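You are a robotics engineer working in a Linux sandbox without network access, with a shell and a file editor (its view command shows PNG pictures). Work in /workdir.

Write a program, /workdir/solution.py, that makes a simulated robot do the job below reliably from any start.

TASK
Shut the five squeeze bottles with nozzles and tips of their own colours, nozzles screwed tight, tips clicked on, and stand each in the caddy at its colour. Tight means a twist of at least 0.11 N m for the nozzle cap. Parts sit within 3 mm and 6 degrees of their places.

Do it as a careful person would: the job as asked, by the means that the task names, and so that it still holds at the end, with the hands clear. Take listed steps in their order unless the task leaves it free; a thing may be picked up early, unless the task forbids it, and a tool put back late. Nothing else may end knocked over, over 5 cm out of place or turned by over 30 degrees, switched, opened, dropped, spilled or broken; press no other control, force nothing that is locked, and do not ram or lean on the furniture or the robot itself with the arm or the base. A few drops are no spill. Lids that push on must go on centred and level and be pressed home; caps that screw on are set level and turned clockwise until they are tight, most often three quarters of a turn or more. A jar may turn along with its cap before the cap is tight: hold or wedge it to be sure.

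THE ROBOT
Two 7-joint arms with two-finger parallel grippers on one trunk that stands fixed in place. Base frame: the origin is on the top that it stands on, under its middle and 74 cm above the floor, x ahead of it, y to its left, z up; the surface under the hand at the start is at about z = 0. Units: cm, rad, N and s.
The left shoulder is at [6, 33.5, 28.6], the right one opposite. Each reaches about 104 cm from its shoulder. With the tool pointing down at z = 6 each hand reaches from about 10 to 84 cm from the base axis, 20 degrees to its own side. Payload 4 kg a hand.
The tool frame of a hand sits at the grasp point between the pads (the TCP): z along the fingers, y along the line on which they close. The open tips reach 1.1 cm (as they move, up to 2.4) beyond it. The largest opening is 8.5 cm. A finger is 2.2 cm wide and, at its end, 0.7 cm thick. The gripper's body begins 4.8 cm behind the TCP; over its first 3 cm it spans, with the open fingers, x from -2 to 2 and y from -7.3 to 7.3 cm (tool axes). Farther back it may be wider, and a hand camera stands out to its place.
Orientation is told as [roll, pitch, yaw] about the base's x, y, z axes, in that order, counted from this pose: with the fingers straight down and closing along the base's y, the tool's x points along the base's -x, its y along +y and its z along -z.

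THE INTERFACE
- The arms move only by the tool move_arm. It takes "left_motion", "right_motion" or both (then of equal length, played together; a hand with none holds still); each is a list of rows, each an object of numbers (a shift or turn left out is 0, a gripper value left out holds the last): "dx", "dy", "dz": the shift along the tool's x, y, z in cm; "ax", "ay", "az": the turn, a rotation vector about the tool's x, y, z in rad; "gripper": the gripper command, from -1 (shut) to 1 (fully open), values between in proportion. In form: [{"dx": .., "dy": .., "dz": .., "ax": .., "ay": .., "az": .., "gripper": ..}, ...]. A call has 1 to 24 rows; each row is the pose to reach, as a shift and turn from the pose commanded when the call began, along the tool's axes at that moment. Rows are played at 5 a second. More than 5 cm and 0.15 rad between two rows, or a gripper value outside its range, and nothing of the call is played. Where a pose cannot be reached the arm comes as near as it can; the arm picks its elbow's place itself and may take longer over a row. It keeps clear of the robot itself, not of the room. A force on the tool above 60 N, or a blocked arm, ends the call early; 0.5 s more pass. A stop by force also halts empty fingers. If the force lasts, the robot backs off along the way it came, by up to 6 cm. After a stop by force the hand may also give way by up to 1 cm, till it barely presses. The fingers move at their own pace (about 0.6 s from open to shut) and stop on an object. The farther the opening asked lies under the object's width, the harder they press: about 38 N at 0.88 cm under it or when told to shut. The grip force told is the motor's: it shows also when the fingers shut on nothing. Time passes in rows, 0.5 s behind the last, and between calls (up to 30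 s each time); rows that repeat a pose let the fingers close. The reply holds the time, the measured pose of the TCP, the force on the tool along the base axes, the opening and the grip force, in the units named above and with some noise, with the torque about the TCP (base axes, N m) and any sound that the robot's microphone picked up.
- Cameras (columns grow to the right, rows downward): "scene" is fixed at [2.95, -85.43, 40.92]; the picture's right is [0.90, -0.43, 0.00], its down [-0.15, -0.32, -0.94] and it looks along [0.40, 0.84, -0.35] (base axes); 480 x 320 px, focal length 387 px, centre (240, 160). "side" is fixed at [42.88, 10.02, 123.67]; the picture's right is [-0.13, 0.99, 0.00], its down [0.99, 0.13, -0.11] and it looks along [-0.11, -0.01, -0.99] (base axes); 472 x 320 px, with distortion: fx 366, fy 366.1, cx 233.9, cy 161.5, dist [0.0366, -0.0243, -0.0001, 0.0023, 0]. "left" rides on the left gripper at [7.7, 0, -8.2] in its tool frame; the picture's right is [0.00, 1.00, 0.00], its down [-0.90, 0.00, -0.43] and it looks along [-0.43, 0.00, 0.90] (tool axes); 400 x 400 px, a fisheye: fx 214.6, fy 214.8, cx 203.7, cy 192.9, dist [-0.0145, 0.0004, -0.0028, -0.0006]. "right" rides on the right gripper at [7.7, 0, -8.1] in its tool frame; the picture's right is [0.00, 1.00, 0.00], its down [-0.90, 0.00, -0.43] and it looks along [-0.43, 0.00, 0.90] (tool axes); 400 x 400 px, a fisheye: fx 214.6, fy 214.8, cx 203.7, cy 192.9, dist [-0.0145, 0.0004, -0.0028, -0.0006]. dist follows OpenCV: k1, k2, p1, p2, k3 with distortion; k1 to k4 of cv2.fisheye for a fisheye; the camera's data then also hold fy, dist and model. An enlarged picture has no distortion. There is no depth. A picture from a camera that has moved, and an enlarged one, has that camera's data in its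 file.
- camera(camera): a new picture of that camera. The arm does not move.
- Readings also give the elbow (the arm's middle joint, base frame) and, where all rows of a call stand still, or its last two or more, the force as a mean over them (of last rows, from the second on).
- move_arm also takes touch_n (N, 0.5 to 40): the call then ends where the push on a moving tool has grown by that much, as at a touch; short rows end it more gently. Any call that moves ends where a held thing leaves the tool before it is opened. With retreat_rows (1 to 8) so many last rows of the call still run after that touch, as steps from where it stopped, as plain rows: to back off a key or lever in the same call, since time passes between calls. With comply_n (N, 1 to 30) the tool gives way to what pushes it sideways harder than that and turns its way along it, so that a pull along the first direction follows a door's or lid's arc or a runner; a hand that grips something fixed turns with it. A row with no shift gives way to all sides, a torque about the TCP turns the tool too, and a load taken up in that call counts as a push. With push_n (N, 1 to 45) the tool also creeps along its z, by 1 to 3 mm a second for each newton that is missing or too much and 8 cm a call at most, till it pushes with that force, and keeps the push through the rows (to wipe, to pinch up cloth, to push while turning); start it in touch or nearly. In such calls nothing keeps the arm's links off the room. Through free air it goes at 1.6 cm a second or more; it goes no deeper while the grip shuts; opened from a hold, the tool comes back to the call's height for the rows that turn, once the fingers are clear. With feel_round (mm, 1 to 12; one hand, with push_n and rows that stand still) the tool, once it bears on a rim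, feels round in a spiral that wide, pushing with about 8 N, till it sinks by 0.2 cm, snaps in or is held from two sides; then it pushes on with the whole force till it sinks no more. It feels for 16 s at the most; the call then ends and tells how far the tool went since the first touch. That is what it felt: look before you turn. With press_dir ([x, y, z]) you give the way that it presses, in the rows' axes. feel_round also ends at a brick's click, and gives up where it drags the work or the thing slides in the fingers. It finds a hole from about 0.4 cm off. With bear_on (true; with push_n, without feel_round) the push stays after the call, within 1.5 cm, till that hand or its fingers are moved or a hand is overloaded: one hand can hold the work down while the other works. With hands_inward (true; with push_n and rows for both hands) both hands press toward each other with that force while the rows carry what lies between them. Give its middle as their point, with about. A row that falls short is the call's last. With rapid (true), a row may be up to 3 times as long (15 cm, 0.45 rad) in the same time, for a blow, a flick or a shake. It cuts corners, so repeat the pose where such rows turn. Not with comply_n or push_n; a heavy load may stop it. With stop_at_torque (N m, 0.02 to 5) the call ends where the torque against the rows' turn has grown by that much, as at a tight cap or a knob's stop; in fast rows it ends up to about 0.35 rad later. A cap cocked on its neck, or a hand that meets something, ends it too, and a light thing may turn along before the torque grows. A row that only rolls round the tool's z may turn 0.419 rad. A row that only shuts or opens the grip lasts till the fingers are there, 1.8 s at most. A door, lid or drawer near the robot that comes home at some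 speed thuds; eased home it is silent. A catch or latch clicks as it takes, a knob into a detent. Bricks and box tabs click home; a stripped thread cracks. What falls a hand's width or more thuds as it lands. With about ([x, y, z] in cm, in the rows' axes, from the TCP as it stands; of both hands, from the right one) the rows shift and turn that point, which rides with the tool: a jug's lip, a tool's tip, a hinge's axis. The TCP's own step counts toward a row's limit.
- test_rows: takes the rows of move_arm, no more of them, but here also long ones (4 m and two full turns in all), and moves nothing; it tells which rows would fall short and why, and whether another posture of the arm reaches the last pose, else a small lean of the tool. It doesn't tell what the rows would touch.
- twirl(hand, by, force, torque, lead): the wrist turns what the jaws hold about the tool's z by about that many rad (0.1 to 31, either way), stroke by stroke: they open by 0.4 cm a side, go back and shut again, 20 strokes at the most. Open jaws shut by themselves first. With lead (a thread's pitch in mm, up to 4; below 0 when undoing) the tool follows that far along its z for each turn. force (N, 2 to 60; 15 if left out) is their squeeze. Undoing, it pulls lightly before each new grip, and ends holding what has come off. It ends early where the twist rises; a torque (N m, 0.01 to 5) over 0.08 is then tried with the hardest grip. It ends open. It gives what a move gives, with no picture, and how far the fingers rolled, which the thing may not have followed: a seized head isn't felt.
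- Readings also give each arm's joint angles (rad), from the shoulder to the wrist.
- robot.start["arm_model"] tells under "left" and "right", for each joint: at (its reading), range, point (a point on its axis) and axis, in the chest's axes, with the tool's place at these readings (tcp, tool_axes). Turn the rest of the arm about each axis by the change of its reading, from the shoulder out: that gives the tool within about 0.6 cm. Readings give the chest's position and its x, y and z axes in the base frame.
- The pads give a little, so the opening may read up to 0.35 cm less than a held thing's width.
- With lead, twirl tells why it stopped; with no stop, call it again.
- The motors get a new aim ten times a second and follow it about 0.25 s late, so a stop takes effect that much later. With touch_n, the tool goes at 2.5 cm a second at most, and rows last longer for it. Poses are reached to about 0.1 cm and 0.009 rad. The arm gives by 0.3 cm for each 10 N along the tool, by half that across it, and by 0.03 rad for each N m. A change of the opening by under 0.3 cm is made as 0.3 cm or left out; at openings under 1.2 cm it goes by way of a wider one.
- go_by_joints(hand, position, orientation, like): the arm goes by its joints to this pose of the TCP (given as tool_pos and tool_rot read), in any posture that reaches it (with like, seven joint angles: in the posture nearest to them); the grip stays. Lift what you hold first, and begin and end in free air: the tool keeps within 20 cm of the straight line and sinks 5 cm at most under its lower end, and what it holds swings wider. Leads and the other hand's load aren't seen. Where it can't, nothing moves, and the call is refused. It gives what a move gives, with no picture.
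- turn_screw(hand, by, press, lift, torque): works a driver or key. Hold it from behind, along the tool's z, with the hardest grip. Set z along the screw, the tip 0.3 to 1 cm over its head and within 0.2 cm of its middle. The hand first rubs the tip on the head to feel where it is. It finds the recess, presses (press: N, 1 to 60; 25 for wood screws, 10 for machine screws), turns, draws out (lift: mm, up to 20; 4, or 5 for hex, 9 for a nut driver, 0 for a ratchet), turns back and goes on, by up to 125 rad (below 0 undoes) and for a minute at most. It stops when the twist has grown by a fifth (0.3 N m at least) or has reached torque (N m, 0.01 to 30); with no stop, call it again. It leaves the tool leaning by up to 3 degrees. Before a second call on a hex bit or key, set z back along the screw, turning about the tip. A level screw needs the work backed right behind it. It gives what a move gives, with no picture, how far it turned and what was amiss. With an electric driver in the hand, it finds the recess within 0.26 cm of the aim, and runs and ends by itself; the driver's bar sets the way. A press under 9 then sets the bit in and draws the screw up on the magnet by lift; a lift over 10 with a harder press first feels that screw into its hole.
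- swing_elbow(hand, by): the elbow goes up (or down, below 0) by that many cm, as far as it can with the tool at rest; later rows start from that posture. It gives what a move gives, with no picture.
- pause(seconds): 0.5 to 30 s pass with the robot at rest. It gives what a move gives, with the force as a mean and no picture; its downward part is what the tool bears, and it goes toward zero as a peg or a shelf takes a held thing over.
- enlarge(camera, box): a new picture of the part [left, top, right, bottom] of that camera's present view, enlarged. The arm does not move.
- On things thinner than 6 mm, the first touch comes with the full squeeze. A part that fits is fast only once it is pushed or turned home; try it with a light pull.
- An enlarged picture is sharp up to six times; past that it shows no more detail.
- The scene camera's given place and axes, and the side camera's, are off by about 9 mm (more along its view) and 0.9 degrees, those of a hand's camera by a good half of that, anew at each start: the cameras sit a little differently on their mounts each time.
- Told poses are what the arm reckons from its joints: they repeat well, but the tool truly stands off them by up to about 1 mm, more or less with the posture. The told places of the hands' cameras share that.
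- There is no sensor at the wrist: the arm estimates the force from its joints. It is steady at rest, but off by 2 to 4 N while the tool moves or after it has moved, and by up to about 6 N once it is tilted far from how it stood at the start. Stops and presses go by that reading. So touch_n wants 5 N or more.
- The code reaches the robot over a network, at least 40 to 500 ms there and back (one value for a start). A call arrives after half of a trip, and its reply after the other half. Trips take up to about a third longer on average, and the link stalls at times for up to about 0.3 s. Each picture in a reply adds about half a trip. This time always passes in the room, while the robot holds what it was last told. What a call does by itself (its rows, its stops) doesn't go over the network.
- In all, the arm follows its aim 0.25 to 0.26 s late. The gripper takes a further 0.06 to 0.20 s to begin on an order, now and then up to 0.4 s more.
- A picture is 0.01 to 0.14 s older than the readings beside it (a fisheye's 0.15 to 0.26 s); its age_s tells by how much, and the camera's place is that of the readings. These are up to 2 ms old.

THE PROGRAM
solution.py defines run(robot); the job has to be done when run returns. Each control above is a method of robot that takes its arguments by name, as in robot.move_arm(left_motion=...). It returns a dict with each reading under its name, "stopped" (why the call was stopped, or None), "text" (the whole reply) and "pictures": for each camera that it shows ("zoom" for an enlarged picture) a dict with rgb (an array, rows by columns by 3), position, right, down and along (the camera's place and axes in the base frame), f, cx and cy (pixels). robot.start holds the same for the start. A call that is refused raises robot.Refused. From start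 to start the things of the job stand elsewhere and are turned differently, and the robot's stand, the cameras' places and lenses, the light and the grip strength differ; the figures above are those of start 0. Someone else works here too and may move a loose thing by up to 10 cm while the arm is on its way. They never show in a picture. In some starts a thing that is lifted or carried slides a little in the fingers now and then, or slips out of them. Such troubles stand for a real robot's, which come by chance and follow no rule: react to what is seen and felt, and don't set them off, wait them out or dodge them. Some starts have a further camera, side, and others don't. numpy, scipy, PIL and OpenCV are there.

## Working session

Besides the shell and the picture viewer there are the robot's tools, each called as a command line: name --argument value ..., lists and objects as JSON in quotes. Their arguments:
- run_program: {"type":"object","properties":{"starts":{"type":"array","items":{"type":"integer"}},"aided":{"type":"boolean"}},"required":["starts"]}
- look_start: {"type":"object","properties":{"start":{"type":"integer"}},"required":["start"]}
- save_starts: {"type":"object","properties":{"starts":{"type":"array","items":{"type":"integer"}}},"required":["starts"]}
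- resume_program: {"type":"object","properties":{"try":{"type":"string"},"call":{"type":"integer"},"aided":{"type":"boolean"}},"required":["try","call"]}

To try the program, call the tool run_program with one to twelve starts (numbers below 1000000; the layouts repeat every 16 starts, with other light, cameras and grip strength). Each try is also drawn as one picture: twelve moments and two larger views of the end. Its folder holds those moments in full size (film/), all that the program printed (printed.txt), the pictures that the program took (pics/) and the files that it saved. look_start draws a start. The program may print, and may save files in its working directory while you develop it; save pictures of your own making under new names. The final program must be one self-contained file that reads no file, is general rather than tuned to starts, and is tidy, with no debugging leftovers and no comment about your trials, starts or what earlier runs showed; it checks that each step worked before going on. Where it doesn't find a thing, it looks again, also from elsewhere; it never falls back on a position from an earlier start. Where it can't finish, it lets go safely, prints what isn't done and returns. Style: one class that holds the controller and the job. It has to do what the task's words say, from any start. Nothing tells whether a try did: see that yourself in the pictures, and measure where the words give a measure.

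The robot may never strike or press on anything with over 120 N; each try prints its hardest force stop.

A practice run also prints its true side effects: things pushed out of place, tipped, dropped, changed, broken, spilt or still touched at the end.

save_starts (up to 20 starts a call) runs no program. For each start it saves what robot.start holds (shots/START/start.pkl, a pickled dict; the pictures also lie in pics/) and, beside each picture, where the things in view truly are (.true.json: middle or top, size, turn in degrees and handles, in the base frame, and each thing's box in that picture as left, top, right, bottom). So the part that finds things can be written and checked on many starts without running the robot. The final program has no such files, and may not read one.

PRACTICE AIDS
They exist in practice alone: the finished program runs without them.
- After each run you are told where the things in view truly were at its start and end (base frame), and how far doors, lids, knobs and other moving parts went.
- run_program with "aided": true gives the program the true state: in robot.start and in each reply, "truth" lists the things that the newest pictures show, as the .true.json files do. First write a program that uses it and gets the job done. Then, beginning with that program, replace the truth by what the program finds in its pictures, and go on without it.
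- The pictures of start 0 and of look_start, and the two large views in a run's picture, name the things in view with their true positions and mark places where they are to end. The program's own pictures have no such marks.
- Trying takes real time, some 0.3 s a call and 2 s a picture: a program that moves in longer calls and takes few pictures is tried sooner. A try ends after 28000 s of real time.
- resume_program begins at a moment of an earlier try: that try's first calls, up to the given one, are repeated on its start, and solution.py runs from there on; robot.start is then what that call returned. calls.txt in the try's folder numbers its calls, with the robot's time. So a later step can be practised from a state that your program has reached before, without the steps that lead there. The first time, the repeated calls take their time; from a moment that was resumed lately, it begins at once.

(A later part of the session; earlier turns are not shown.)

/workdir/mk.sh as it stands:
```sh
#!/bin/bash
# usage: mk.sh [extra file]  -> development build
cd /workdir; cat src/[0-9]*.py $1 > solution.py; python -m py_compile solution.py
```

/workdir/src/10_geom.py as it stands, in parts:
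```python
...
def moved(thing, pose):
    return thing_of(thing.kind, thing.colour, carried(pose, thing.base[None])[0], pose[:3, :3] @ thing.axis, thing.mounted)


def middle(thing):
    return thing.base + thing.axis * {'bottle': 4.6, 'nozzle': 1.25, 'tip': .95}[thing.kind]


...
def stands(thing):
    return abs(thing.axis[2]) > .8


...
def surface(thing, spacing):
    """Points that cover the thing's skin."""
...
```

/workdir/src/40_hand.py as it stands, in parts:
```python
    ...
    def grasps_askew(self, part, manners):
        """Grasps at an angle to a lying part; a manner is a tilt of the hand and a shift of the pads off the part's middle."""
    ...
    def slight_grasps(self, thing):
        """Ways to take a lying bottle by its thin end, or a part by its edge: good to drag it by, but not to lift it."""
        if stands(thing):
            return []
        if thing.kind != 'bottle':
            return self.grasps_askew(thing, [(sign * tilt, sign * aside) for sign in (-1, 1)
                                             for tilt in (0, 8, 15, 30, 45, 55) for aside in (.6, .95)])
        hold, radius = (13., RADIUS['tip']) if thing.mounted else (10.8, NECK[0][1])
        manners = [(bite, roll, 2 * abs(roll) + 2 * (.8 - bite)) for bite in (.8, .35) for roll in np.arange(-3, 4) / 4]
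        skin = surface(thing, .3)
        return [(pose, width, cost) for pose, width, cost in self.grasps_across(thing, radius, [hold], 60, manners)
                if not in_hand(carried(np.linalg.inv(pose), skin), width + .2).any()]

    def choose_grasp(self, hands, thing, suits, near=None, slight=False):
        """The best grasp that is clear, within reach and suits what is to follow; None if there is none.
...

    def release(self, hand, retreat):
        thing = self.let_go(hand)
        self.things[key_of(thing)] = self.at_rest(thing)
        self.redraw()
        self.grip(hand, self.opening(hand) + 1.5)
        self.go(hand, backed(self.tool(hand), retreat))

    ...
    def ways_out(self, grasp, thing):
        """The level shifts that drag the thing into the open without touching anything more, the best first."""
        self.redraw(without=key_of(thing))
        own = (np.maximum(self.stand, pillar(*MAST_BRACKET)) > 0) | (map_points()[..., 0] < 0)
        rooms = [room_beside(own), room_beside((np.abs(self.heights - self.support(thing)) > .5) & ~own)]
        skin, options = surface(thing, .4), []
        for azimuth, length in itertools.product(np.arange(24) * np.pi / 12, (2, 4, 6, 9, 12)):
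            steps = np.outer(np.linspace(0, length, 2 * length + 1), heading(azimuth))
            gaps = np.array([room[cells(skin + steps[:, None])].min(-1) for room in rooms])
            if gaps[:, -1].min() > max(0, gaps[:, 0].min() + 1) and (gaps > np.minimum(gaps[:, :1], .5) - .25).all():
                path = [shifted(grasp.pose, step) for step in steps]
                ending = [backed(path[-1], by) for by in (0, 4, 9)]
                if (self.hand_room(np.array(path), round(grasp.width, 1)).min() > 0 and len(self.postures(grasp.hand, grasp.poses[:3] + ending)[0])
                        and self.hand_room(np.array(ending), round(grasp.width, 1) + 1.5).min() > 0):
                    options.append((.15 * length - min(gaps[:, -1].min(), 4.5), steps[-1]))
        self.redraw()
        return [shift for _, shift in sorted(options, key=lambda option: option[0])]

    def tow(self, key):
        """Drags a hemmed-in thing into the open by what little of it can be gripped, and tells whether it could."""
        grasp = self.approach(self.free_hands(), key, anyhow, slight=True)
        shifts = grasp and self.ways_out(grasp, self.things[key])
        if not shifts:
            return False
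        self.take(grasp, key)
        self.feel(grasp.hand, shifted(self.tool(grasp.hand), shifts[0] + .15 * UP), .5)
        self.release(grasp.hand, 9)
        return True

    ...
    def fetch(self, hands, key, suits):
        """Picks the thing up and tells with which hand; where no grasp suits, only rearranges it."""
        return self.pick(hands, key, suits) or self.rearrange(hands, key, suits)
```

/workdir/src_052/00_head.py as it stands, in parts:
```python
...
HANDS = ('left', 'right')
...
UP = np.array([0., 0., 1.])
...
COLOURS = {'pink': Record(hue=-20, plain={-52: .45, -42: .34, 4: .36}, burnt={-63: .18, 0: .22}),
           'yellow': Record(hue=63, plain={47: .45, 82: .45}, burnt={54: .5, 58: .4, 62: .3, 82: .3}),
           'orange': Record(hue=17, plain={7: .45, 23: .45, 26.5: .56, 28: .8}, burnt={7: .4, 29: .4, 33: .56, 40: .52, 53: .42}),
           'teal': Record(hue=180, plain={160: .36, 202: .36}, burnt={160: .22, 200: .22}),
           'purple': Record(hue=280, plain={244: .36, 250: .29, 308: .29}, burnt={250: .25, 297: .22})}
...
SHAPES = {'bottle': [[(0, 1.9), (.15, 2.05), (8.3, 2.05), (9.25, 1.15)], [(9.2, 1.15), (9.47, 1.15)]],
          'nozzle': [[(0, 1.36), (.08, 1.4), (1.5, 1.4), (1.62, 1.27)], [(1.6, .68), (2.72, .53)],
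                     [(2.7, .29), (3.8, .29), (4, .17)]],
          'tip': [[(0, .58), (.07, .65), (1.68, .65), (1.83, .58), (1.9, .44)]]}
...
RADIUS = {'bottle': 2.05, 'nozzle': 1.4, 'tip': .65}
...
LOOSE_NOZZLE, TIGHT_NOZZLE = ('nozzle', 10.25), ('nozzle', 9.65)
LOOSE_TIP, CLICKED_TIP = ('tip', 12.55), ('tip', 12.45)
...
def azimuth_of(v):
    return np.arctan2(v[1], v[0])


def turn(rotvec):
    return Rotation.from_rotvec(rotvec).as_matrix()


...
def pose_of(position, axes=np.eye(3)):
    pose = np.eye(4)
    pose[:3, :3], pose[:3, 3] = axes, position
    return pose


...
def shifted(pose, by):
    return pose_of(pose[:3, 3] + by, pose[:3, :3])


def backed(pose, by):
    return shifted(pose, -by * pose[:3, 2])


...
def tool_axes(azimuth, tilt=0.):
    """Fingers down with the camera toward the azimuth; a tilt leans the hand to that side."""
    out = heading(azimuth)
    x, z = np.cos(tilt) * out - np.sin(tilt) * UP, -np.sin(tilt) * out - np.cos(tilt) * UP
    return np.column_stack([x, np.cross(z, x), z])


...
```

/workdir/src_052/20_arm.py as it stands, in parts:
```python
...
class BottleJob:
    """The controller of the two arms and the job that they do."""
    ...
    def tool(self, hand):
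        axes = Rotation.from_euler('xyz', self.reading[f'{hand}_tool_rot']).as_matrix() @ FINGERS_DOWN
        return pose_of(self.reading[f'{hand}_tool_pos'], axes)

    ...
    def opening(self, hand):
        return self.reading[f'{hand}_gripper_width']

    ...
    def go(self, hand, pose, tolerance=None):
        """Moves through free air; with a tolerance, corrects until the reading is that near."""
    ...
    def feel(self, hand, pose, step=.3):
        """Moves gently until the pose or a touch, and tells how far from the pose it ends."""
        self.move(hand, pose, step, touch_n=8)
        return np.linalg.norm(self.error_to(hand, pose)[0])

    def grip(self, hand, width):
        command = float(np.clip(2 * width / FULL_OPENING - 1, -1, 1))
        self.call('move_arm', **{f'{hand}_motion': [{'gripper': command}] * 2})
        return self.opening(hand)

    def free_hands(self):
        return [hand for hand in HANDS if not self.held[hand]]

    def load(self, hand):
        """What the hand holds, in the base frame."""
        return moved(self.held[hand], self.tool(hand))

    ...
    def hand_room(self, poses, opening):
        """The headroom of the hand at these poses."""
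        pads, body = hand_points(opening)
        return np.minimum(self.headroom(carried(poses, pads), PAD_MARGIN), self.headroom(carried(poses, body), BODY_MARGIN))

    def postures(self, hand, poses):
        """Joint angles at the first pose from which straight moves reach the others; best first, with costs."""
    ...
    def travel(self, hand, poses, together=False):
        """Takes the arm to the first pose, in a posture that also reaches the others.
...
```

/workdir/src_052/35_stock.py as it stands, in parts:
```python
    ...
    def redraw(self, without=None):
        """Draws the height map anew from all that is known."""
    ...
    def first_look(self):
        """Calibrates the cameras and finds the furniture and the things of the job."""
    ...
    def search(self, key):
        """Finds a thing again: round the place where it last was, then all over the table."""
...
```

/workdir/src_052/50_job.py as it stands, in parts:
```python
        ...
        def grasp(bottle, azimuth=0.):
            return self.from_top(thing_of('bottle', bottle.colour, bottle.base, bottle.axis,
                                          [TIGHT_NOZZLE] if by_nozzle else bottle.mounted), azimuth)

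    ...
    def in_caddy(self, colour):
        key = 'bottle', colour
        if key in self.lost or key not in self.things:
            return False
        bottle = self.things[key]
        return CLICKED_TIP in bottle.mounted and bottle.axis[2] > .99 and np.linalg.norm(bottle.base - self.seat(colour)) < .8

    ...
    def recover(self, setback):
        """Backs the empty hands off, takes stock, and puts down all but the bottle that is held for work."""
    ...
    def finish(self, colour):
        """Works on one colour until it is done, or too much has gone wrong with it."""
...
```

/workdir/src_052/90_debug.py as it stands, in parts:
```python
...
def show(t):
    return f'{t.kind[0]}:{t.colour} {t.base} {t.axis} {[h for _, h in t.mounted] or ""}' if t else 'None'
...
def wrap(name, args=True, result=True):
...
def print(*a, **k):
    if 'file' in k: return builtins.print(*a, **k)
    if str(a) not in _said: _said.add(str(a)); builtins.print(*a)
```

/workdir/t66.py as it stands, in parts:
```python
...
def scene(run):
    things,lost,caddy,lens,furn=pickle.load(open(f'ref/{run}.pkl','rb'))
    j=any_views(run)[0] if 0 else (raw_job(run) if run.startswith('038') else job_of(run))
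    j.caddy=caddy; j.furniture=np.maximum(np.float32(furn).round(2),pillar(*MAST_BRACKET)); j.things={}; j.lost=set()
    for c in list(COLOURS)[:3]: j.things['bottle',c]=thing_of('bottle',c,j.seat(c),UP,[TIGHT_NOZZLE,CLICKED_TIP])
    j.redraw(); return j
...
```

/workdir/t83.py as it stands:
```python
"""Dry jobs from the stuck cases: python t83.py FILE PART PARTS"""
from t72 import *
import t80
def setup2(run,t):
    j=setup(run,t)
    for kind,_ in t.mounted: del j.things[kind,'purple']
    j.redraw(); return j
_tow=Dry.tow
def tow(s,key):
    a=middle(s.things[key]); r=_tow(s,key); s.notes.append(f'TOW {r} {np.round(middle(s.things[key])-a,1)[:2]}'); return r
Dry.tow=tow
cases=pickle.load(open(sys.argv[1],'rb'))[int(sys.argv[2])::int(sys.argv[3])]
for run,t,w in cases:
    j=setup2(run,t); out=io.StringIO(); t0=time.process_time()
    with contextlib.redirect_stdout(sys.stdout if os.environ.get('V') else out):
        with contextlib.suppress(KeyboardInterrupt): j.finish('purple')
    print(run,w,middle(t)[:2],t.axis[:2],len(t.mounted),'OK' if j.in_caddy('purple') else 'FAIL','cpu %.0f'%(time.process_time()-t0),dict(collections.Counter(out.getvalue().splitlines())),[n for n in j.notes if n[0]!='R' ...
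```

View /workdir/v/a.png

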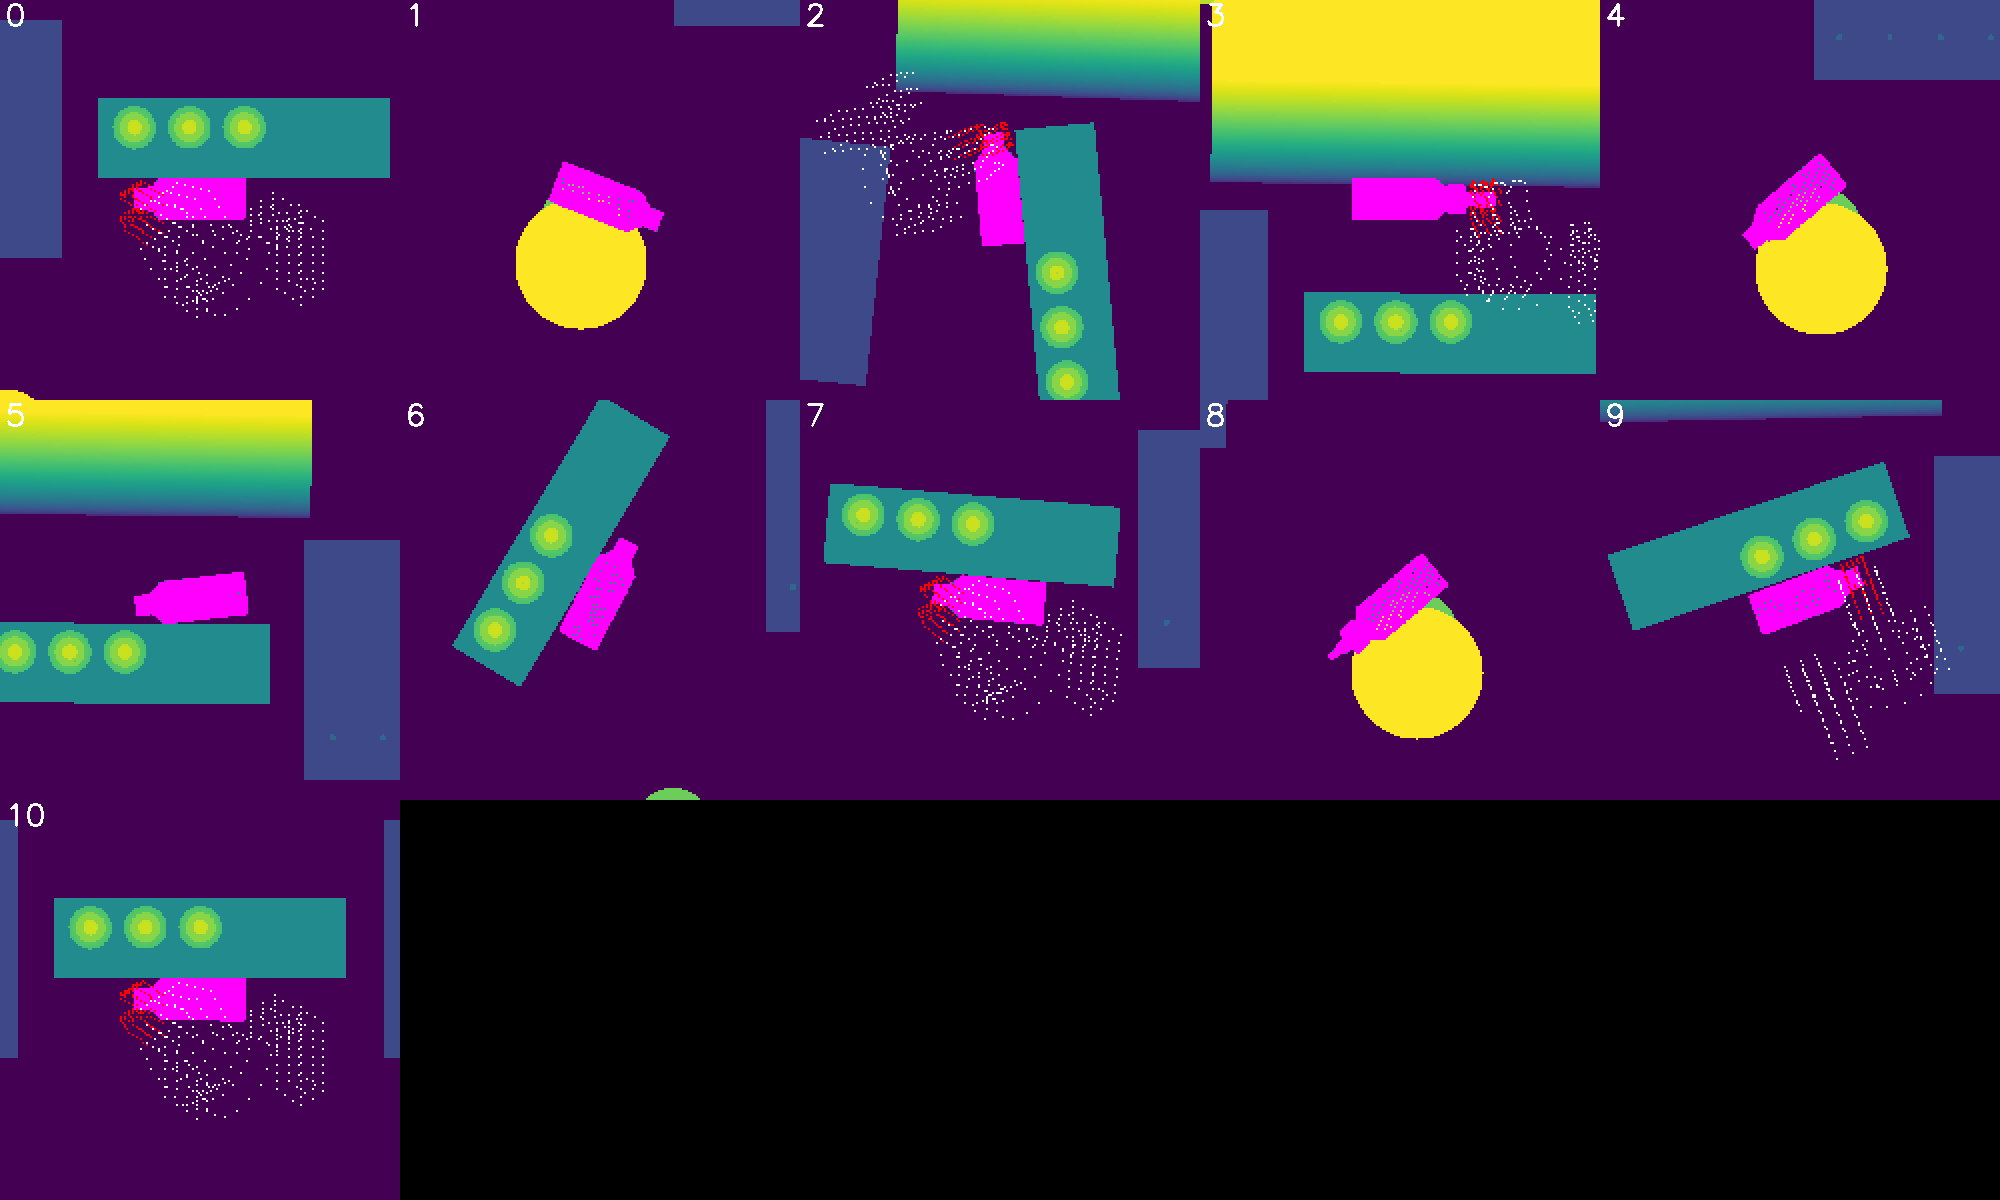

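```bash
cd /workdir && python - <<'EOF'
p='src/40_hand.py'; s=open(p).read()
def sub(a,b):
    global s
    assert s.count(a)==1,a
    s=s.replace(a,b)
sub('''                path = [shifted(grasp.pose, step) for step in steps]
                ending = [backed(path[-1], by) for by in (0, 4, 9)]
                if (self.hand_room(np.array(path), round(grasp.width, 1)).min() > 0 and len(self.postures(grasp.hand, grasp.poses[:3] + ending)[0])
                        and self.hand_room(np.array(ending), round(grasp.width, 1) + 1.5).min() > 0):
''','''                ending = [backed(shifted(grasp.pose, steps[-1]), by) for by in (0, 4, 9)]
                path = np.array([shifted(grasp.pose, step) for step in steps[1:]] + ending)
                if self.hand_room(path, round(grasp.width, 1) + .6).min() > 0 and len(self.postures(grasp.hand, grasp.poses[:3] + ending)[0]):
''')
sub("def release(self, hand, retreat):","def release(self, hand, retreat, slack=1.5):")
sub('''        self.grip(hand, self.opening(hand) + 1.5)
        self.go(hand, backed(self.tool(hand), retreat))''','''        self.grip(hand, self.opening(hand) + slack)
        self.go(hand, backed(self.tool(hand), retreat))''')
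sub("self.release(grasp.hand, 9)\n","self.release(grasp.hand, 9, slack=.9)\n")
open(p,'w').write(s)
EOF
export OMP_NUM_THREADS=1 OPENBLAS_NUM_THREADS=1; (timeout 570 python t83.py bad_bottle_1.pkl 0 2 > o1.txt 2>&1 & timeout 570 python t83.py bad_bottle_1.pkl 1 2 > o2.txt 2>&1; wait); cat o1.txt o2.txt | grep -c OK;  cat o1.txt o2.txt | grep -v "OK cpu [0-9]* {}" | cut -c1-260
(timeout 400 python t83.py bad_nozzle_1.pkl 0 1 > o1.txt 2>&1 & timeout 400 python t83.py bad_tip_1.pkl 0 1 > o2.txt 2>&1; wait); cat o1.txt o2.txt | cut -c1-200
```

```text
31
033_start0 stand [ 6.46 -1.87] [-0.37 -0.93] 0 FAIL cpu 1 {'purple: the purple bottle cannot be grasped': 1} ['TOW False [0. 0.]']
033_start9 board [43.99 19.06] [-0.01 -1.  ] 2 FAIL cpu 2 {'purple: the purple bottle cannot be grasped': 1} ['TOW False [0. 0.]']
033_start3 stand [6.92 2.29] [-0.65  0.76] 0 FAIL cpu 2 {'purple: the purple bottle cannot be grasped': 1} ['TOW False [0. 0.]']
033_start11 caddy [26.96  7.4 ] [ 0.89 -0.47] 0 FAIL cpu 2 {'purple: the purple bottle cannot be grasped': 1} ['TOW False [0. 0.]']
033_start13 caddy [29.56  9.19] [0.01 1.  ] 0 FAIL cpu 2 {'purple: the purple bottle cannot be grasped': 1} ['TOW False [0. 0.]']
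033_start9 caddy [37.04  6.32] [-0.12  0.99] 0 FAIL cpu 2 {'purple: the purple bottle cannot be grasped': 1} ['TOW False [0. 0.]']
033_start7 stand [7.35 1.77] [-0.65  0.76] 1 FAIL cpu 1 {'purple: the purple bottle cannot be grasped': 1} ['TOW False [0. 0.]']
033_start4 caddy [19.62  9.7 ] [-0.9  -0.44] 0 OK cpu 7 {} ['TOW True [-3.   5.2]']
033_start2 board [48.79  5.77] [0.33 0.94] 0 OK cpu 9 {} ['UNBLOCK:b-orange']
033_start3 caddy [27.27 31.19] [ 0.1 -1. ] 0 OK cpu 7 {} ['TOW True [-4.6 -8.5]']
033_start4 board [50.6   1.14] [ 0.47 -0.88] 0 OK cpu 7 {} ['UNBLOCK:b-pink']
033_start8 caddy [32.45 -6.15] [ 0.13 -0.99] 0 OK cpu 6 {} ['TOW True [-4.5  7.1]']
033_start5 caddy [38.36 -9.62] [-0.95  0.3 ] 0 OK cpu 7 {} ['TOW True [-10.5  -6. ]']
033_start5 stand [ 6.37 -0.83] [-0.71 -0.7 ] 0 FAIL cpu 5 {'purple: the purple nozzle cannot be grasped': 1} ['TOW False [0. 0.]', 'TOW False [0. 0.]']
033_start7 caddy [31.64  1.57] [-0.05  1.  ] 0 OK cpu 9 {} ['TOW False [0. 0.]', 'TOW True [-5.9  2.2]']
033_start13 stand [ 3.05 -5.54] [-0.68 -0.73] 0 FAIL cpu 5 {'purple: the purple nozzle cannot be grasped': 1} ['TOW False [0. 0.]', 'TOW False [0. 0.]']
033_start3 caddy [28.05  7.46] [-0.64 -0.77] 0 OK cpu 7 {} ['TOW True [-4.  -0.2]']
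033_start1 stand [ 4.61 -3.88] [-0.79 -0.62] 0 FAIL cpu 5 {'purple: the purple nozzle cannot be grasped': 1} ['TOW False [0. 0.]', 'TOW False [0. 0.]']
033_start2 caddy [30.27  2.73] [ 0.13 -0.99] 0 OK cpu 7 {} ['TOW True [-4.  -0.7]']
033_start1 stand [  8.54 -27.94] [ 0.87 -0.49] 0 OK cpu 7 {} ['TOW True [5.9 2.6]']
033_start5 board [ 42.51 -12.46] [-0.13  0.99] 0 OK cpu 7 {} ['TOW True [-3.  -2.5]']
033_start2 caddy [30.29 11.48] [0.03 1.  ] 0 OK cpu 6 {} ['TOW True [-4.2  5. ]']
033_start9 stand [2.62 6.65] [ 0.24 -0.97] 0 FAIL cpu 5 {'purple: the purple nozzle cannot be grasped': 1} ['TOW False [0. 0.]', 'TOW False [0. 0.]']
033_start7 caddy [31.28  2.68] [ 0.69 -0.72] 0 OK cpu 9 {} ['TOW False [0. 0.]', 'TOW True [-5.7  1.4]']
033_start2 caddy [30.29  1.45] [ 0.29 -0.96] 0 OK cpu 6 {} ['TOW True [-4.2 -4.3]']
033_start1 caddy [31.92 12.05] [0.46 0.89] 0 OK cpu 6 {} ['TOW True [-4.5  7.9]']
033_start1 stand [ 11.19 -30.32] [-0.46  0.89] 0 OK cpu 8 {} ['TOW True [5.7 0.7]']
033_start13 stand [6.15 1.87] [ 0.65 -0.76] 0 FAIL cpu 5 {'purple: the purple nozzle cannot be grasped': 1} ['TOW False [0. 0.]', 'TOW False [0. 0.]']
033_start2 stand [12.13 31.6 ] [0.82 0.58] 0 OK cpu 7 {} ['TOW True [4.3 4.4]']
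033_start1 caddy [30.86  0.19] [ 0.1 -1. ] 0 OK cpu 6 {} ['TOW True [-3.5 -2.7]']
033_start9 stand [11.26 36.48] [ 0.58 -0.81] 0 OK cpu 8 {} ['TOW True [0.4 5.4]']
033_start2 stand [5.57 1.87] [-0.8  0.6] 0 FAIL cpu 6 {'purple: the purple nozzle cannot be grasped': 1} ['TOW False [0. 0.]', 'TOW False [0. 0.]']
033_start2 caddy [30.45 20.23] [ 0.89 -0.45] 0 OK cpu 7 {} ['TOW True [-4.  0.]']
033_start4 caddy [20.27  9.31] [-0.8  -0.61] 0 OK cpu 7 {} ['TOW True [-3.   5.2]']
033_start2 board [ 22.84 -13.78] [-0.26  0.96] 0 OK cpu 7 {} ['TOW True [-6.4 -6.4]']
033_start7 board [50.05 18.13] [-0.2   0.98] 0 OK cpu 6 {} ['TOW True [-4.5 -7.8]']
033_start0 stand [  9.12 -28.68] [-0.19 -0.98] 0 FAIL cpu 5 {'purple: the purple tip was not found': 1} ['TOW False [0. 0.]']
033_start5 board [ 42.76 -20.71] [-0.14 -0.99] 0 OK cpu 7 {} ['TOW True [-3.9 -1. ]']
033_start8 caddy [33.15 -5.76] [ 0.15 -0.99] 0 FAIL cpu 5 {'purple: the purple tip was not found': 1} ['TOW False [0. 0.]']
033_start5 caddy [38.93 -9.23] [-0.87  0.49] 0 OK cpu 8 {} ['TOW True [ 0.5 -1.9]']
033_start2 board [30.53 24.77] [ 0.93 -0.37] 0 FAIL cpu 5 {'purple: the purple tip was not found': 1} ['TOW False [0. 0.]']
033_start5 stand [10.53 36.61] [-0.92  0.39] 0 OK cpu 8 {} ['TOW True [1.6 5.8]']
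033_start4 stand [ 5.45 27.87] [0.23 0.97] 0 FAIL cpu 5 {'purple: the purple tip was not found': 1} ['TOW False [0. 0.]']
033_start7 stand [ 2.72 -4.79] [-0.7  -0.71] 0 FAIL cpu 5 {'purple: the purple tip was not found': 1} ['TOW False [0. 0.]']
033_start3 caddy [28.82  7.18] [-0.66 -0.75] 0 FAIL cpu 5 {'purple: the purple tip was not found': 1} ['TOW False [0. 0.]']
033_start1 stand [ 4.47 -3.17] [-0.83 -0.56] 0 FAIL cpu 5 {'purple: the purple tip was not found': 1} ['TOW False [0. 0.]']
033_start2 caddy [31.    3.09] [ 0.06 -1.  ] 0 FAIL cpu 5 {'purple: the purple tip was not found': 1} ['TOW False [0. 0.]']
033_start11 board [ 23.04 -23.71] [0.01 1.  ] 0 OK cpu 6 {} ['TOW True [-4. -0.]']
033_start0 board [42.04 -8.56] [0.99 0.1 ] 0 FAIL cpu 5 {'purple: the purple tip was not found': 1} ['TOW False [0. 0.]']
033_start7 stand [ 7.81 38.84] [ 0.57 -0.82] 0 FAIL cpu 7 {'purple: the purple tip cannot be grasped': 1} ['TOW True [1.  3.9]', 'TOW False [0. 0.]']
033_start0 caddy [41.48 18.61] [-0.56 -0.83] 0 FAIL cpu 5 {'purple: the purple tip was not found': 1} ['TOW False [0. 0.]']
033_start8 caddy [33.02 -8.39] [0.34 0.94] 0 FAIL cpu 5 {'purple: the purple tip was not found': 1} ['TOW False [0. 0.]']
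033_start5 caddy [33.95  0.15] [0.97 0.23] 0 FAIL cpu 5 {'purple: the purple tip was not found': 1} ['TOW False [0. 0.]']
033_start3 caddy [27.79 26.4 ] [-0.89  0.46] 0 FAIL cpu 5 {'purple: the purple tip was not found': 1} ['TOW False [0. 0.]']
033_start5 caddy [18.34 -1.16] [-1.   0.1] 0 FAIL cpu 5 {'purple: the purple tip was not found': 1} ['TOW False [0. 0.]']
033_start4 caddy [15.31  3.91] [-0.16 -0.99] 0 FAIL cpu 4 {'purple: the purple tip was not found': 1} ['TOW False [0. 0.]']
033_start13 stand [11.14 31.01] [0.95 0.31] 0 FAIL cpu 5 {'purple: the purple tip was not found': 1} ['TOW False [0. 0.]']
033_start0 caddy [32.12 11.52] [0.58 0.81] 0 FAIL cpu 5 {'purple: the purple tip was not found': 1} ['TOW False [0. 0.]']
033_start1 stand [ 10.69 -30.89] [-0.46  0.89] 0 FAIL cpu 5 {'purple: the purple tip was not found': 1} ['TOW False [0. 0.]']
033_start13 stand [5.38 1.59] [ 0.67 -0.74] 0 FAIL cpu 4 {'purple: the purple tip was not found': 1} ['TOW False [0. 0.]']
033_start9 caddy [26.03 28.63] [ 0.02 -1.  ] 0 OK cpu 6 {} ['TOW True [-2.  0.]']
033_start2 stand [11.4  32.14] [0.76 0.65] 0 FAIL cpu 5 {'purple: the purple tip was not found': 1} ['TOW False [0. 0.]']
033_start3 board [25.06 36.42] [-1.    0.01] 0 FAIL cpu 5 {'purple: the purple tip was not found': 1} ['TOW False [0. 0.]']
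033_start9 stand [10.42 36.3 ] [ 0.58 -0.81] 0 FAIL cpu 5 {'purple: the purple tip was not found': 1} ['TOW False [0. 0.]']
```

```bash
cd /workdir && export OMP_NUM_THREADS=1 OPENBLAS_NUM_THREADS=1 && cat > t85.py <<'EOF'
from t80 import *
opts={(t,a):[(s*t,s*a) for s in (1,-1)] for t in (0,12,20,28,36,45,55) for a in (.6,.95,1.2)}
tot=collections.Counter(); rows=[]
for run,t,w in pickle.load(open(sys.argv[1],'rb')):
    j=scene(run); res={}
    for n,o in opts.items():
        j.slight_grasps=lambda th: j.grasps_askew(th,o); g=j.choose_grasp(HANDS,t,anyhow,slight=True); res[n]=bool(g); tot[n]+=bool(g)
    print(w,[n for n in res if res[n]],flush=True)
print(dict(tot))
EOF
timeout 570 python t85.py bad_tip_1.pkl
```

```text
caddy [(12, 1.2), (20, 0.95), (20, 1.2), (28, 0.95), (28, 1.2)]
caddy [(12, 0.95), (12, 1.2), (20, 0.95), (20, 1.2), (28, 0.95), (28, 1.2)]
board [(0, 0.95), (0, 1.2), (12, 0.95), (12, 1.2), (20, 1.2)]
board [(0, 0.95), (0, 1.2), (12, 0.6), (12, 0.95), (12, 1.2), (20, 0.95), (20, 1.2), (28, 0.95), (28, 1.2), (36, 0.6), (36, 0.95), (36, 1.2), (45, 0.6), (45, 0.95), (45, 1.2), (55, 0.6), (55, 0.95), (55, 1.2)]
stand [(55, 1.2)]
board [(0, 0.95), (0, 1.2), (12, 0.95), (12, 1.2), (20, 0.95), (20, 1.2), (28, 0.95), (28, 1.2), (36, 0.6), (36, 0.95), (36, 1.2), (45, 0.6), (45, 0.95), (45, 1.2), (55, 0.6), (55, 0.95), (55, 1.2)]
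caddy [(12, 1.2), (20, 1.2), (28, 1.2)]
caddy [(12, 1.2), (20, 1.2), (28, 0.95), (28, 1.2), (36, 0.95), (36, 1.2), (45, 0.95), (45, 1.2), (55, 0.95), (55, 1.2)]
board []
stand [(45, 0.95), (45, 1.2), (55, 0.95), (55, 1.2)]
stand []
stand []
caddy [(12, 1.2), (20, 1.2)]
stand []
caddy []
board [(0, 0.95), (0, 1.2), (12, 0.95), (12, 1.2)]
board [(0, 0.95), (0, 1.2)]
stand [(45, 0.6), (45, 0.95), (45, 1.2), (55, 0.6), (55, 0.95), (55, 1.2)]
caddy []
caddy [(20, 0.95), (20, 1.2), (28, 0.95), (28, 1.2)]
caddy [(55, 1.2)]
caddy [(12, 0.95), (12, 1.2), (20, 1.2), (28, 1.2)]
caddy [(20, 1.2), (28, 1.2), (36, 1.2)]
caddy []
stand [(45, 1.2)]
caddy [(12, 0.95), (12, 1.2), (20, 0.95), (20, 1.2), (28, 0.95), (28, 1.2)]
stand []
stand []
caddy [(12, 0.6)]
stand [(55, 1.2)]
board [(12, 1.2), (28, 1.2), (36, 0.95), (36, 1.2)]
stand [(55, 1.2)]
{(0, 0.6): 0, (0, 0.95): 5, (0, 1.2): 5, (12, 0.6): 2, (12, 0.95): 7, (12, 1.2): 12, (20, 0.6): 0, (20, 0.95): 6, (20, 1.2): 12, (28, 0.6): 0, (28, 0.95): 7, (28, 1.2): 11, (36, 0.6): 2, (36, 0.95): 4, (36, 1.2): 5, (45, 0.6): 3, (45, 0.95): 5, (45, 1.2): 6, (55, 0.6): 3, (55, 0.95): 5, (55, 1.2): 9}
```

```bash
cd /workdir && python sub.py 2>/dev/null; python - <<'EOF'
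p='src/40_hand.py'; s=open(p).read()
a="for tilt in (0, 8, 15, 30, 45, 55) for aside in (.6, .95)])"
assert s.count(a)==1
s=s.replace(a,"for tilt in (0, 12, 20, 28, 45, 55) for aside in (.6, .95, 1.2)])")
open(p,'w').write(s)
EOF
awk '$2>1395 && $2<1470' runs/052_start4014/calls.txt | awk '{printf "%s:%s:%s ",$1,$2,$4}'; echo; cat src/90_debug.py
```

```text
782:1396.7:move_arm 783:1400.3:move_arm 784:1402.1:move_arm 785:1403.5:move_arm 786:1404.9:pause 787:1405.3:enlarge 788:1408.6:go_by_joints 789:1410.3:move_arm 790:1413.8:go_by_joints 791:1414.9:move_arm 792:1419.6:go_by_joints 793:1420.7:move_arm 794:1422.1:pause 795:1422.5:enlarge 796:1423.1:enlarge 797:1423.6:enlarge 798:1424.3:enlarge 799:1428.6:go_by_joints 800:1429.7:move_arm 801:1431.1:pause 802:1431.5:enlarge 803:1432.0:enlarge 804:1432.6:enlarge 805:1433.2:enlarge 806:1436.9:go_by_joints 807:1438.0:move_arm 808:1439.4:pause 809:1439.8:enlarge 810:1440.4:enlarge 811:1441.0:enlarge 812:1441.5:enlarge 813:1444.5:move_arm 814:1447.7:go_by_joints 815:1448.8:move_arm 816:1456.2:go_by_joints 817:1463.5:go_by_joints 818:1464.6:move_arm 819:1466.0:pause 820:1466.3:enlarge 821:1466.9:enlarge 822:1467.5:enlarge 823:1468.1:enlarge 


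# ---- development only
import pickle, time, traceback, os
np.set_printoptions(precision=2, suppress=True, linewidth=220)
LOG = open('log.txt', 'w', buffering=1)
def log(*a): print(*a, file=LOG)
MAX_SETBACKS = 12
STATE = Record(quiet=False, setbacks=0, calls=0, truth={}, views=0, depth=0)
def show(t):
    return f'{t.kind[0]}:{t.colour} {t.base} {t.axis} {[h for _, h in t.mounted] or ""}' if t else 'None'
def truth_error(t):
    name = {'bottle': 'squeeze bottle', 'nozzle': 'nozzle cap', 'tip': 'tip cap'}[t.kind]
    c = t.base + t.axis * LENGTH[t.kind] / 2
    tt = [u for u in STATE.truth if u['name'] == name]
    if not tt: return ''
    u = min(tt, key=lambda u: np.linalg.norm(c - u['centre']))
    return f' err {c - u["centre"]} tilt {u["tilt"]}'
def brief(v):
    if isinstance(v, Record) and hasattr(v, 'kind'): return show(v) + truth_error(v)
    if isinstance(v, Record) and hasattr(v, 'rgb'): return f'v{getattr(v, "number", "")}'
    if isinstance(v, Record): return '{' + ' '.join(f'{k}={brief(x)}' for k, x in vars(v).items() if k not in ('poses', 'origins', 'rays', 'pixel', 'from_left')) + '}'
    if isinstance(v, np.ndarray) and v.shape == (4, 4): return f'<{v[:3, 3]} x{v[:3, 0]} z{v[:3, 2]}>'
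    if isinstance(v, np.ndarray) and v.size > 12: return 'array'
    if isinstance(v, (list, tuple)): return '[' + ', '.join(brief(x) for x in v) + ']'
    if isinstance(v, (float, np.floating)): return f'{v:.2f}'
    if callable(v): return ''
    return str(v)
def wrap(name, args=True, result=True):
    f = getattr(BottleJob, name)
    def g(self, *a, **k):
        head = f'{self.reading["clock"]:.0f}s #{STATE.calls} ' + ' ' * STATE.depth + name
        if args: log(head, brief(a)[1:-1][:args if args > 1 else 200])
        STATE.depth += 1
        try: r = f(self, *a, **k)
        finally: STATE.depth -= 1
        if result and r is not None or result == 2: log(head, '->', brief(r))
        return r
    setattr(BottleJob, name, g)
for n in 'first_look survey search rearrange put_down hold_up_lying hold_up_standing mount screw_on set_aside press_tip stand_in_caddy take_stock empty_hands recover finish release'.split(): wrap(n, 60, False)
for n in 'make_way choose_grasp examine fit_to_both feel close_on sight_hole find_caddy'.split(): wrap(n, False, 2)
wrap('travel', 80, False)
_call = BottleJob.call
def call(self, control, **k):
    STATE.calls += 1
    try: r = _call(self, control, **k)
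    except Setback as e:
        log(f'#{STATE.calls} refused' if isinstance(e, NoWay) else f'#{STATE.calls} !! {e}'); raise
    if r.get('truth'): STATE.truth = r['truth']
    if k.get('right_motion') and set(k['right_motion'][0]) == {'az', 'dz'}:
        log(f'#{STATE.calls} turn', self.last_moment, r['left_moment'][2], r['right_moment'][2], '%.2f' % self.twist(), r['right_tool_rot'][2], r['right_tool_pos'], (r['stopped'] or '')[:18])
    self.last_moment = self.reading['left_moment'][2]
    if r.get('heard') or control == 'twirl' or 'push_n' in k or (r.get('stopped') and 'touch_n' not in k):
        log(f'{r["clock"]:.0f}s #{STATE.calls} ** {control}', k.get('push_n', ''), r.get('heard'), r.get('stopped'), r.get('fingers rolled', ''), r['right_tool_pos'], r['right_force'], r['right_moment'])
    return r
BottleJob.call = call
os.makedirs('views', exist_ok=True)
_way = BottleJob.way
def way(self, hand, goal, gap):
    t = time.process_time(); r = _way(self, hand, goal, gap)
    if not r or len(r) > 2: log(f'#{STATE.calls} way {hand} gap {gap:.1f} corners {r and len(r)} cpu {time.process_time() - t:.0f}', self.joints(hand), goal, self.joints(OTHER[hand]))
    return r
BottleJob.way = way
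def keep(name):
    f = getattr(BottleJob, name)
    def g(self, *a):
        v = f(self, *a); STATE.views += 1; v.number = STATE.views
        d = {k: x for k, x in vars(v).items() if k not in ('rgb', 'masks')}
        d['png'] = cv2.imencode('.png', v.rgb)[1]; d['truth'] = STATE.truth; d['lens'] = self.lens_error
        d['held'] = {h: self.held[h] and self.load(h) for h in HANDS}; d['things'] = self.things; d['caddy'] = self.caddy
        pickle.dump(d, open(f'views/{v.number}.pkl', 'wb'))
        return v
    setattr(BottleJob, name, g)
keep('wide_view'); keep('close_view')
_fit = BottleJob.track
def fit(self, things, *a, **k):
    r = _fit(self, things, *a, **k)
    if not STATE.quiet: log(f'      fit v{STATE.views} share {r[1]:.2f}', *[f'{t.kind[0]} moved {middle(t) - middle(o)} {np.degrees(angle_between(t.axis, o.axis)):.1f}deg' for t, o in zip(r[0], things)])
    return r
BottleJob.track = fit
_examine = BottleJob.examine
def examine(self, *a):
    STATE.quiet = True
    try: return _examine(self, *a)
    finally: STATE.quiet = False
BottleJob.examine = examine
_update = BottleJob.update
def update(self, views):
    before = {k: t for k, t in self.things.items() if k not in self.lost}
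    _update(self, views)
    for k, t in self.things.items():
        if k in self.lost: log('    lost', k)
        elif before.get(k) is not t: log('    found', show(t))
BottleJob.update = update
_advance = BottleJob.advance
def advance(self, colour):
    pickle.dump({k: v for k, v in vars(self).items() if k not in ('robot', 'heights', 'swollen', 'reading')}, open(f'views/state{STATE.calls}.pkl', 'wb'))
    try: _advance(self, colour)
    except Setback as e:
        log('!! SETBACK', e); STATE.setbacks += 1
        if STATE.setbacks > MAX_SETBACKS: raise RuntimeError('too many setbacks')
        raise
BottleJob.advance = advance
def run(robot):
    job = BottleJob(robot)
    pickle.dump(robot.start, open('views/start.pkl', 'wb'))
    t = time.process_time()
    try: MAIN(job)
    except Exception as e: log(traceback.format_exc()); print('EXC', repr(e))
    print(f'clock {job.reading["clock"]:.0f} calls {STATE.calls} cpu {time.process_time() - t:.0f}')
MAIN = BottleJob.run
import builtins
_said = set()
def print(*a, **k):
    if 'file' in k: return builtins.print(*a, **k)
    if str(a) not in _said: _said.add(str(a)); builtins.print(*a)
```

```bash
cd /workdir && export OMP_NUM_THREADS=1 OPENBLAS_NUM_THREADS=1 && python - <<'EOF'
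from t80 import *
for run in R:
    things,lost,caddy,lens,furn=pickle.load(open(f'ref/{run}.pkl','rb'))
    print(run,[k[1] for k,t in things.items() if k[0]=='bottle' and not stands(t)],caddy.pose[:2,3],caddy.pose[:2,1])
EOF
cat > p_tow.py <<'EOF'
for n in ('tow', 'take'): wrap(n, 200, 2)
_wo = BottleJob.ways_out
def ways_out(self, *a):
    r = _wo(self, *a); log('    ways_out', len(r), r[:1]); return r
BottleJob.ways_out = ways_out
def lay_against(self, key, point, normal):
    radius = RADIUS[key[0]]
    flat = lambda hand, held: abs(held.axis[2]) < .3 and abs(held.axis[1]) < .05
    hand = None
    for _ in range(3):
        hand = hand or self.fetch(self.free_hands(), key, flat)
    load, tool, options = self.load(hand), self.tool(hand), []
    for sign in (1, -1):
        axis = sign * np.cross(UP, normal)
        rot = turn((azimuth_of(axis) - azimuth_of(load.axis)) * UP)
        pose = pose_of(point + (radius + 6) * normal + (radius + .05) * UP - rot @ middle(load), rot) @ tool
        poses = [shifted(pose, 8 * UP), pose]
        c = self.postures(hand, poses)[1]
        if len(c): options.append((c[0], poses))
    poses = min(options, key=lambda o: o[0])[1]
    self.travel(hand, poses); self.feel(hand, poses[1], .4); self.release(hand, 9)
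    self.grip(hand, 0)
    axes = tool_axes(azimuth_of(normal))
    a, b = [pose_of(point + (2 * radius + 1.1 + d) * normal + 2.7 * UP, axes) for d in (7.5, .1)]
    self.travel(hand, [shifted(a, 10 * UP), a, b]); self.go(hand, a); self.feel(hand, b, .3)
    self.go(hand, shifted(self.tool(hand), .6 * normal)); self.go(hand, shifted(self.tool(hand), 12 * UP))
    self.things[key] = moved(self.things[key], pose_of(-6 * normal)); self.search(key)
    log('LAID', show(self.things[key]), 'gap', ((surface(self.things[key], .2) - point) @ normal).min())
def MAIN(self):
    resumed = self.reading['clock'] > 0
    self.first_look()
    if resumed:
        for colour in ('orange', 'teal'):
            for kind in ('nozzle', 'tip'):
                del self.things[kind, colour]; self.lost.discard((kind, colour))
            self.things['bottle', colour].mounted = [TIGHT_NOZZLE, CLICKED_TIP]
        self.redraw(); self.search(('bottle', 'orange'))
        self.finish('orange'); print('in caddy', self.in_caddy('orange')); return
    colour = next(c for c in COLOURS if all(not stands(self.things[k, c]) for k in SHAPES))
    C = self.caddy.pose; normal = C[:3, 1] * -np.sign(C[0, 1]); along = C[:3, 0]
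    for kind, at in (('tip', -9), ('nozzle', -3), ('bottle', 8)):
        try: lay_against(self, (kind, colour), C[:3, 3] * [1, 1, 0] + 4 * normal + at * along, normal)
        except Setback as e: print('lay', kind, e); self.recover(e)
    self.finish(colour); print(colour, 'in caddy', self.in_caddy(colour))
EOF
./mk.sh p_tow.py; python - <<'EOF'
from t80 import *
for run in R:
    things,lost,caddy,lens,furn=pickle.load(open(f'ref/{run}.pkl','rb'))
    print(run,[c for c in COLOURS if all(not stands(things[k,c]) for k in SHAPES)])
EOF
```

```text
033_start0 ['yellow'] [37.22  9.79] [1.   0.09]
033_start1 ['yellow'] [36.99  7.69] [ 1.   -0.08]
033_start10 ['yellow'] [37.8  14.55] [-0.99  0.15]
033_start11 ['yellow', 'teal', 'purple'] [32.77 11.21] [0.51 0.86]
033_start13 ['yellow'] [35.66  9.05] [1. 0.]
033_start2 [] [35.61  9.12] [1. 0.]
033_start3 ['yellow'] [33.35 18.67] [1.   0.05]
033_start4 ['teal', 'purple'] [30.77  4.03] [-0.02 -1.  ]
033_start5 [] [26.53 -5.28] [-0.09  1.  ]
033_start7 ['yellow'] [38.47 -1.77] [-0.95 -0.32]
033_start8 [] [ 37.82 -11.1 ] [-1.    0.02]
033_start9 [] [30.59 13.82] [ 1. -0.]
033_start0 ['yellow']
033_start1 ['yellow']
033_start10 ['yellow']
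033_start11 ['yellow', 'teal', 'purple']
033_start13 ['yellow']
033_start2 []
033_start3 []
033_start4 ['teal', 'purple']
033_start5 []
033_start7 ['yellow']
033_start8 []
033_start9 []
```

resume_program --try "052_start4014" --call 812 --aided true

```text
start 4014: the program crashed; ended at 1445 s after 0 calls; force stops 0; side effects: none; picture: runs/053_start4014/film.png
truly, at the start (base frame, cm): bottle caddy middle [37.1, 8.1, 2.1], turned -85.0 degrees; squeeze bottle middle [38.4, 44.4, 6.4], turned -88.0 degrees; squeeze bottle middle [12.5, 50.9, 5.5], turned 139.0 degrees; squeeze bottle middle [35.7, 36.2, 6.4], turned -103.0 degrees; squeeze bottle middle [21.7, 32.4, 6.4], turned -165.0 degrees; squeeze bottle middle [25.1, 44.8, 6.4], turned -62.0 degrees; nozzle cap middle [22.7, -14.7, 1.4], turned 102.0 degrees; tip cap middle [50.0, -26.2, 0.7], turned 53.0 degrees; nozzle cap middle [24.7, -39.6, 1.4], turned 126.0 degrees; tip cap middle [46.1, -28.8, 1.6], turned -35.0 degrees; nozzle cap middle [33.8, -17.4, 2.3], turned -11.0 degrees; tip cap middle [31.0, -10.0, 1.6], turned 174.0 degrees; nozzle cap middle [28.9, 2.6, 1.4], turned 55.0 degrees; tip cap middle [43.3, -10.5, 1.6], turned 19.0 degrees; nozzle cap middle [28.3, -31.8, 2.3], turned -134.0 degrees; tip cap middle [27.7, 21.2, 0.7], turned -178.0 degrees
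truly, at the end (base frame, cm): bottle caddy middle [37.1, 8.1, 2.1], turned -85.0 degrees; squeeze bottle middle [38.4, 44.4, 6.4], turned -88.0 degrees; squeeze bottle middle [12.5, 50.9, 5.5], turned 139.0 degrees; squeeze bottle middle [52.5, 36.0, 2.1], turned 72.0 degrees; squeeze bottle middle [38.6, 2.7, 6.5], turned -124.0 degrees; squeeze bottle middle [25.1, 44.8, 6.4], turned -62.0 degrees; nozzle cap middle [22.7, -14.7, 1.4], turned 102.0 degrees; tip cap middle [50.0, -26.2, 0.7], turned 53.0 degrees; nozzle cap middle [24.7, -39.6, 1.4], turned 126.0 degrees; tip cap middle [46.0, -29.1, 1.5], turned -124.0 degrees; nozzle cap middle [58.4, 34.1, 2.1], turned -108.0 degrees; tip cap middle [39.3, -13.8, 1.9], turned -19.0 degrees; nozzle cap middle [38.6, 2.7, 12.7], turned -64.0 degrees; tip cap middle [38.6, 2.7, 14.4], turned -63.0 degrees; nozzle cap middle [28.6, -32.1, 2.3], turned -51.0 degrees; tip cap middle [27.7, 21.2, 0.7], turned -178.0 degrees
Traceback (most recent call last):
  File "solution.py", line 2282, in run
    job = BottleJob(robot)
  File "solution.py", line 410, in __init__
    self.fisheye = {h: robot.start['pictures'][h] for h in HANDS}
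                       ~~~~~~~~~~~~~~~~~~~~~~~^^^
KeyError: 'left'
```

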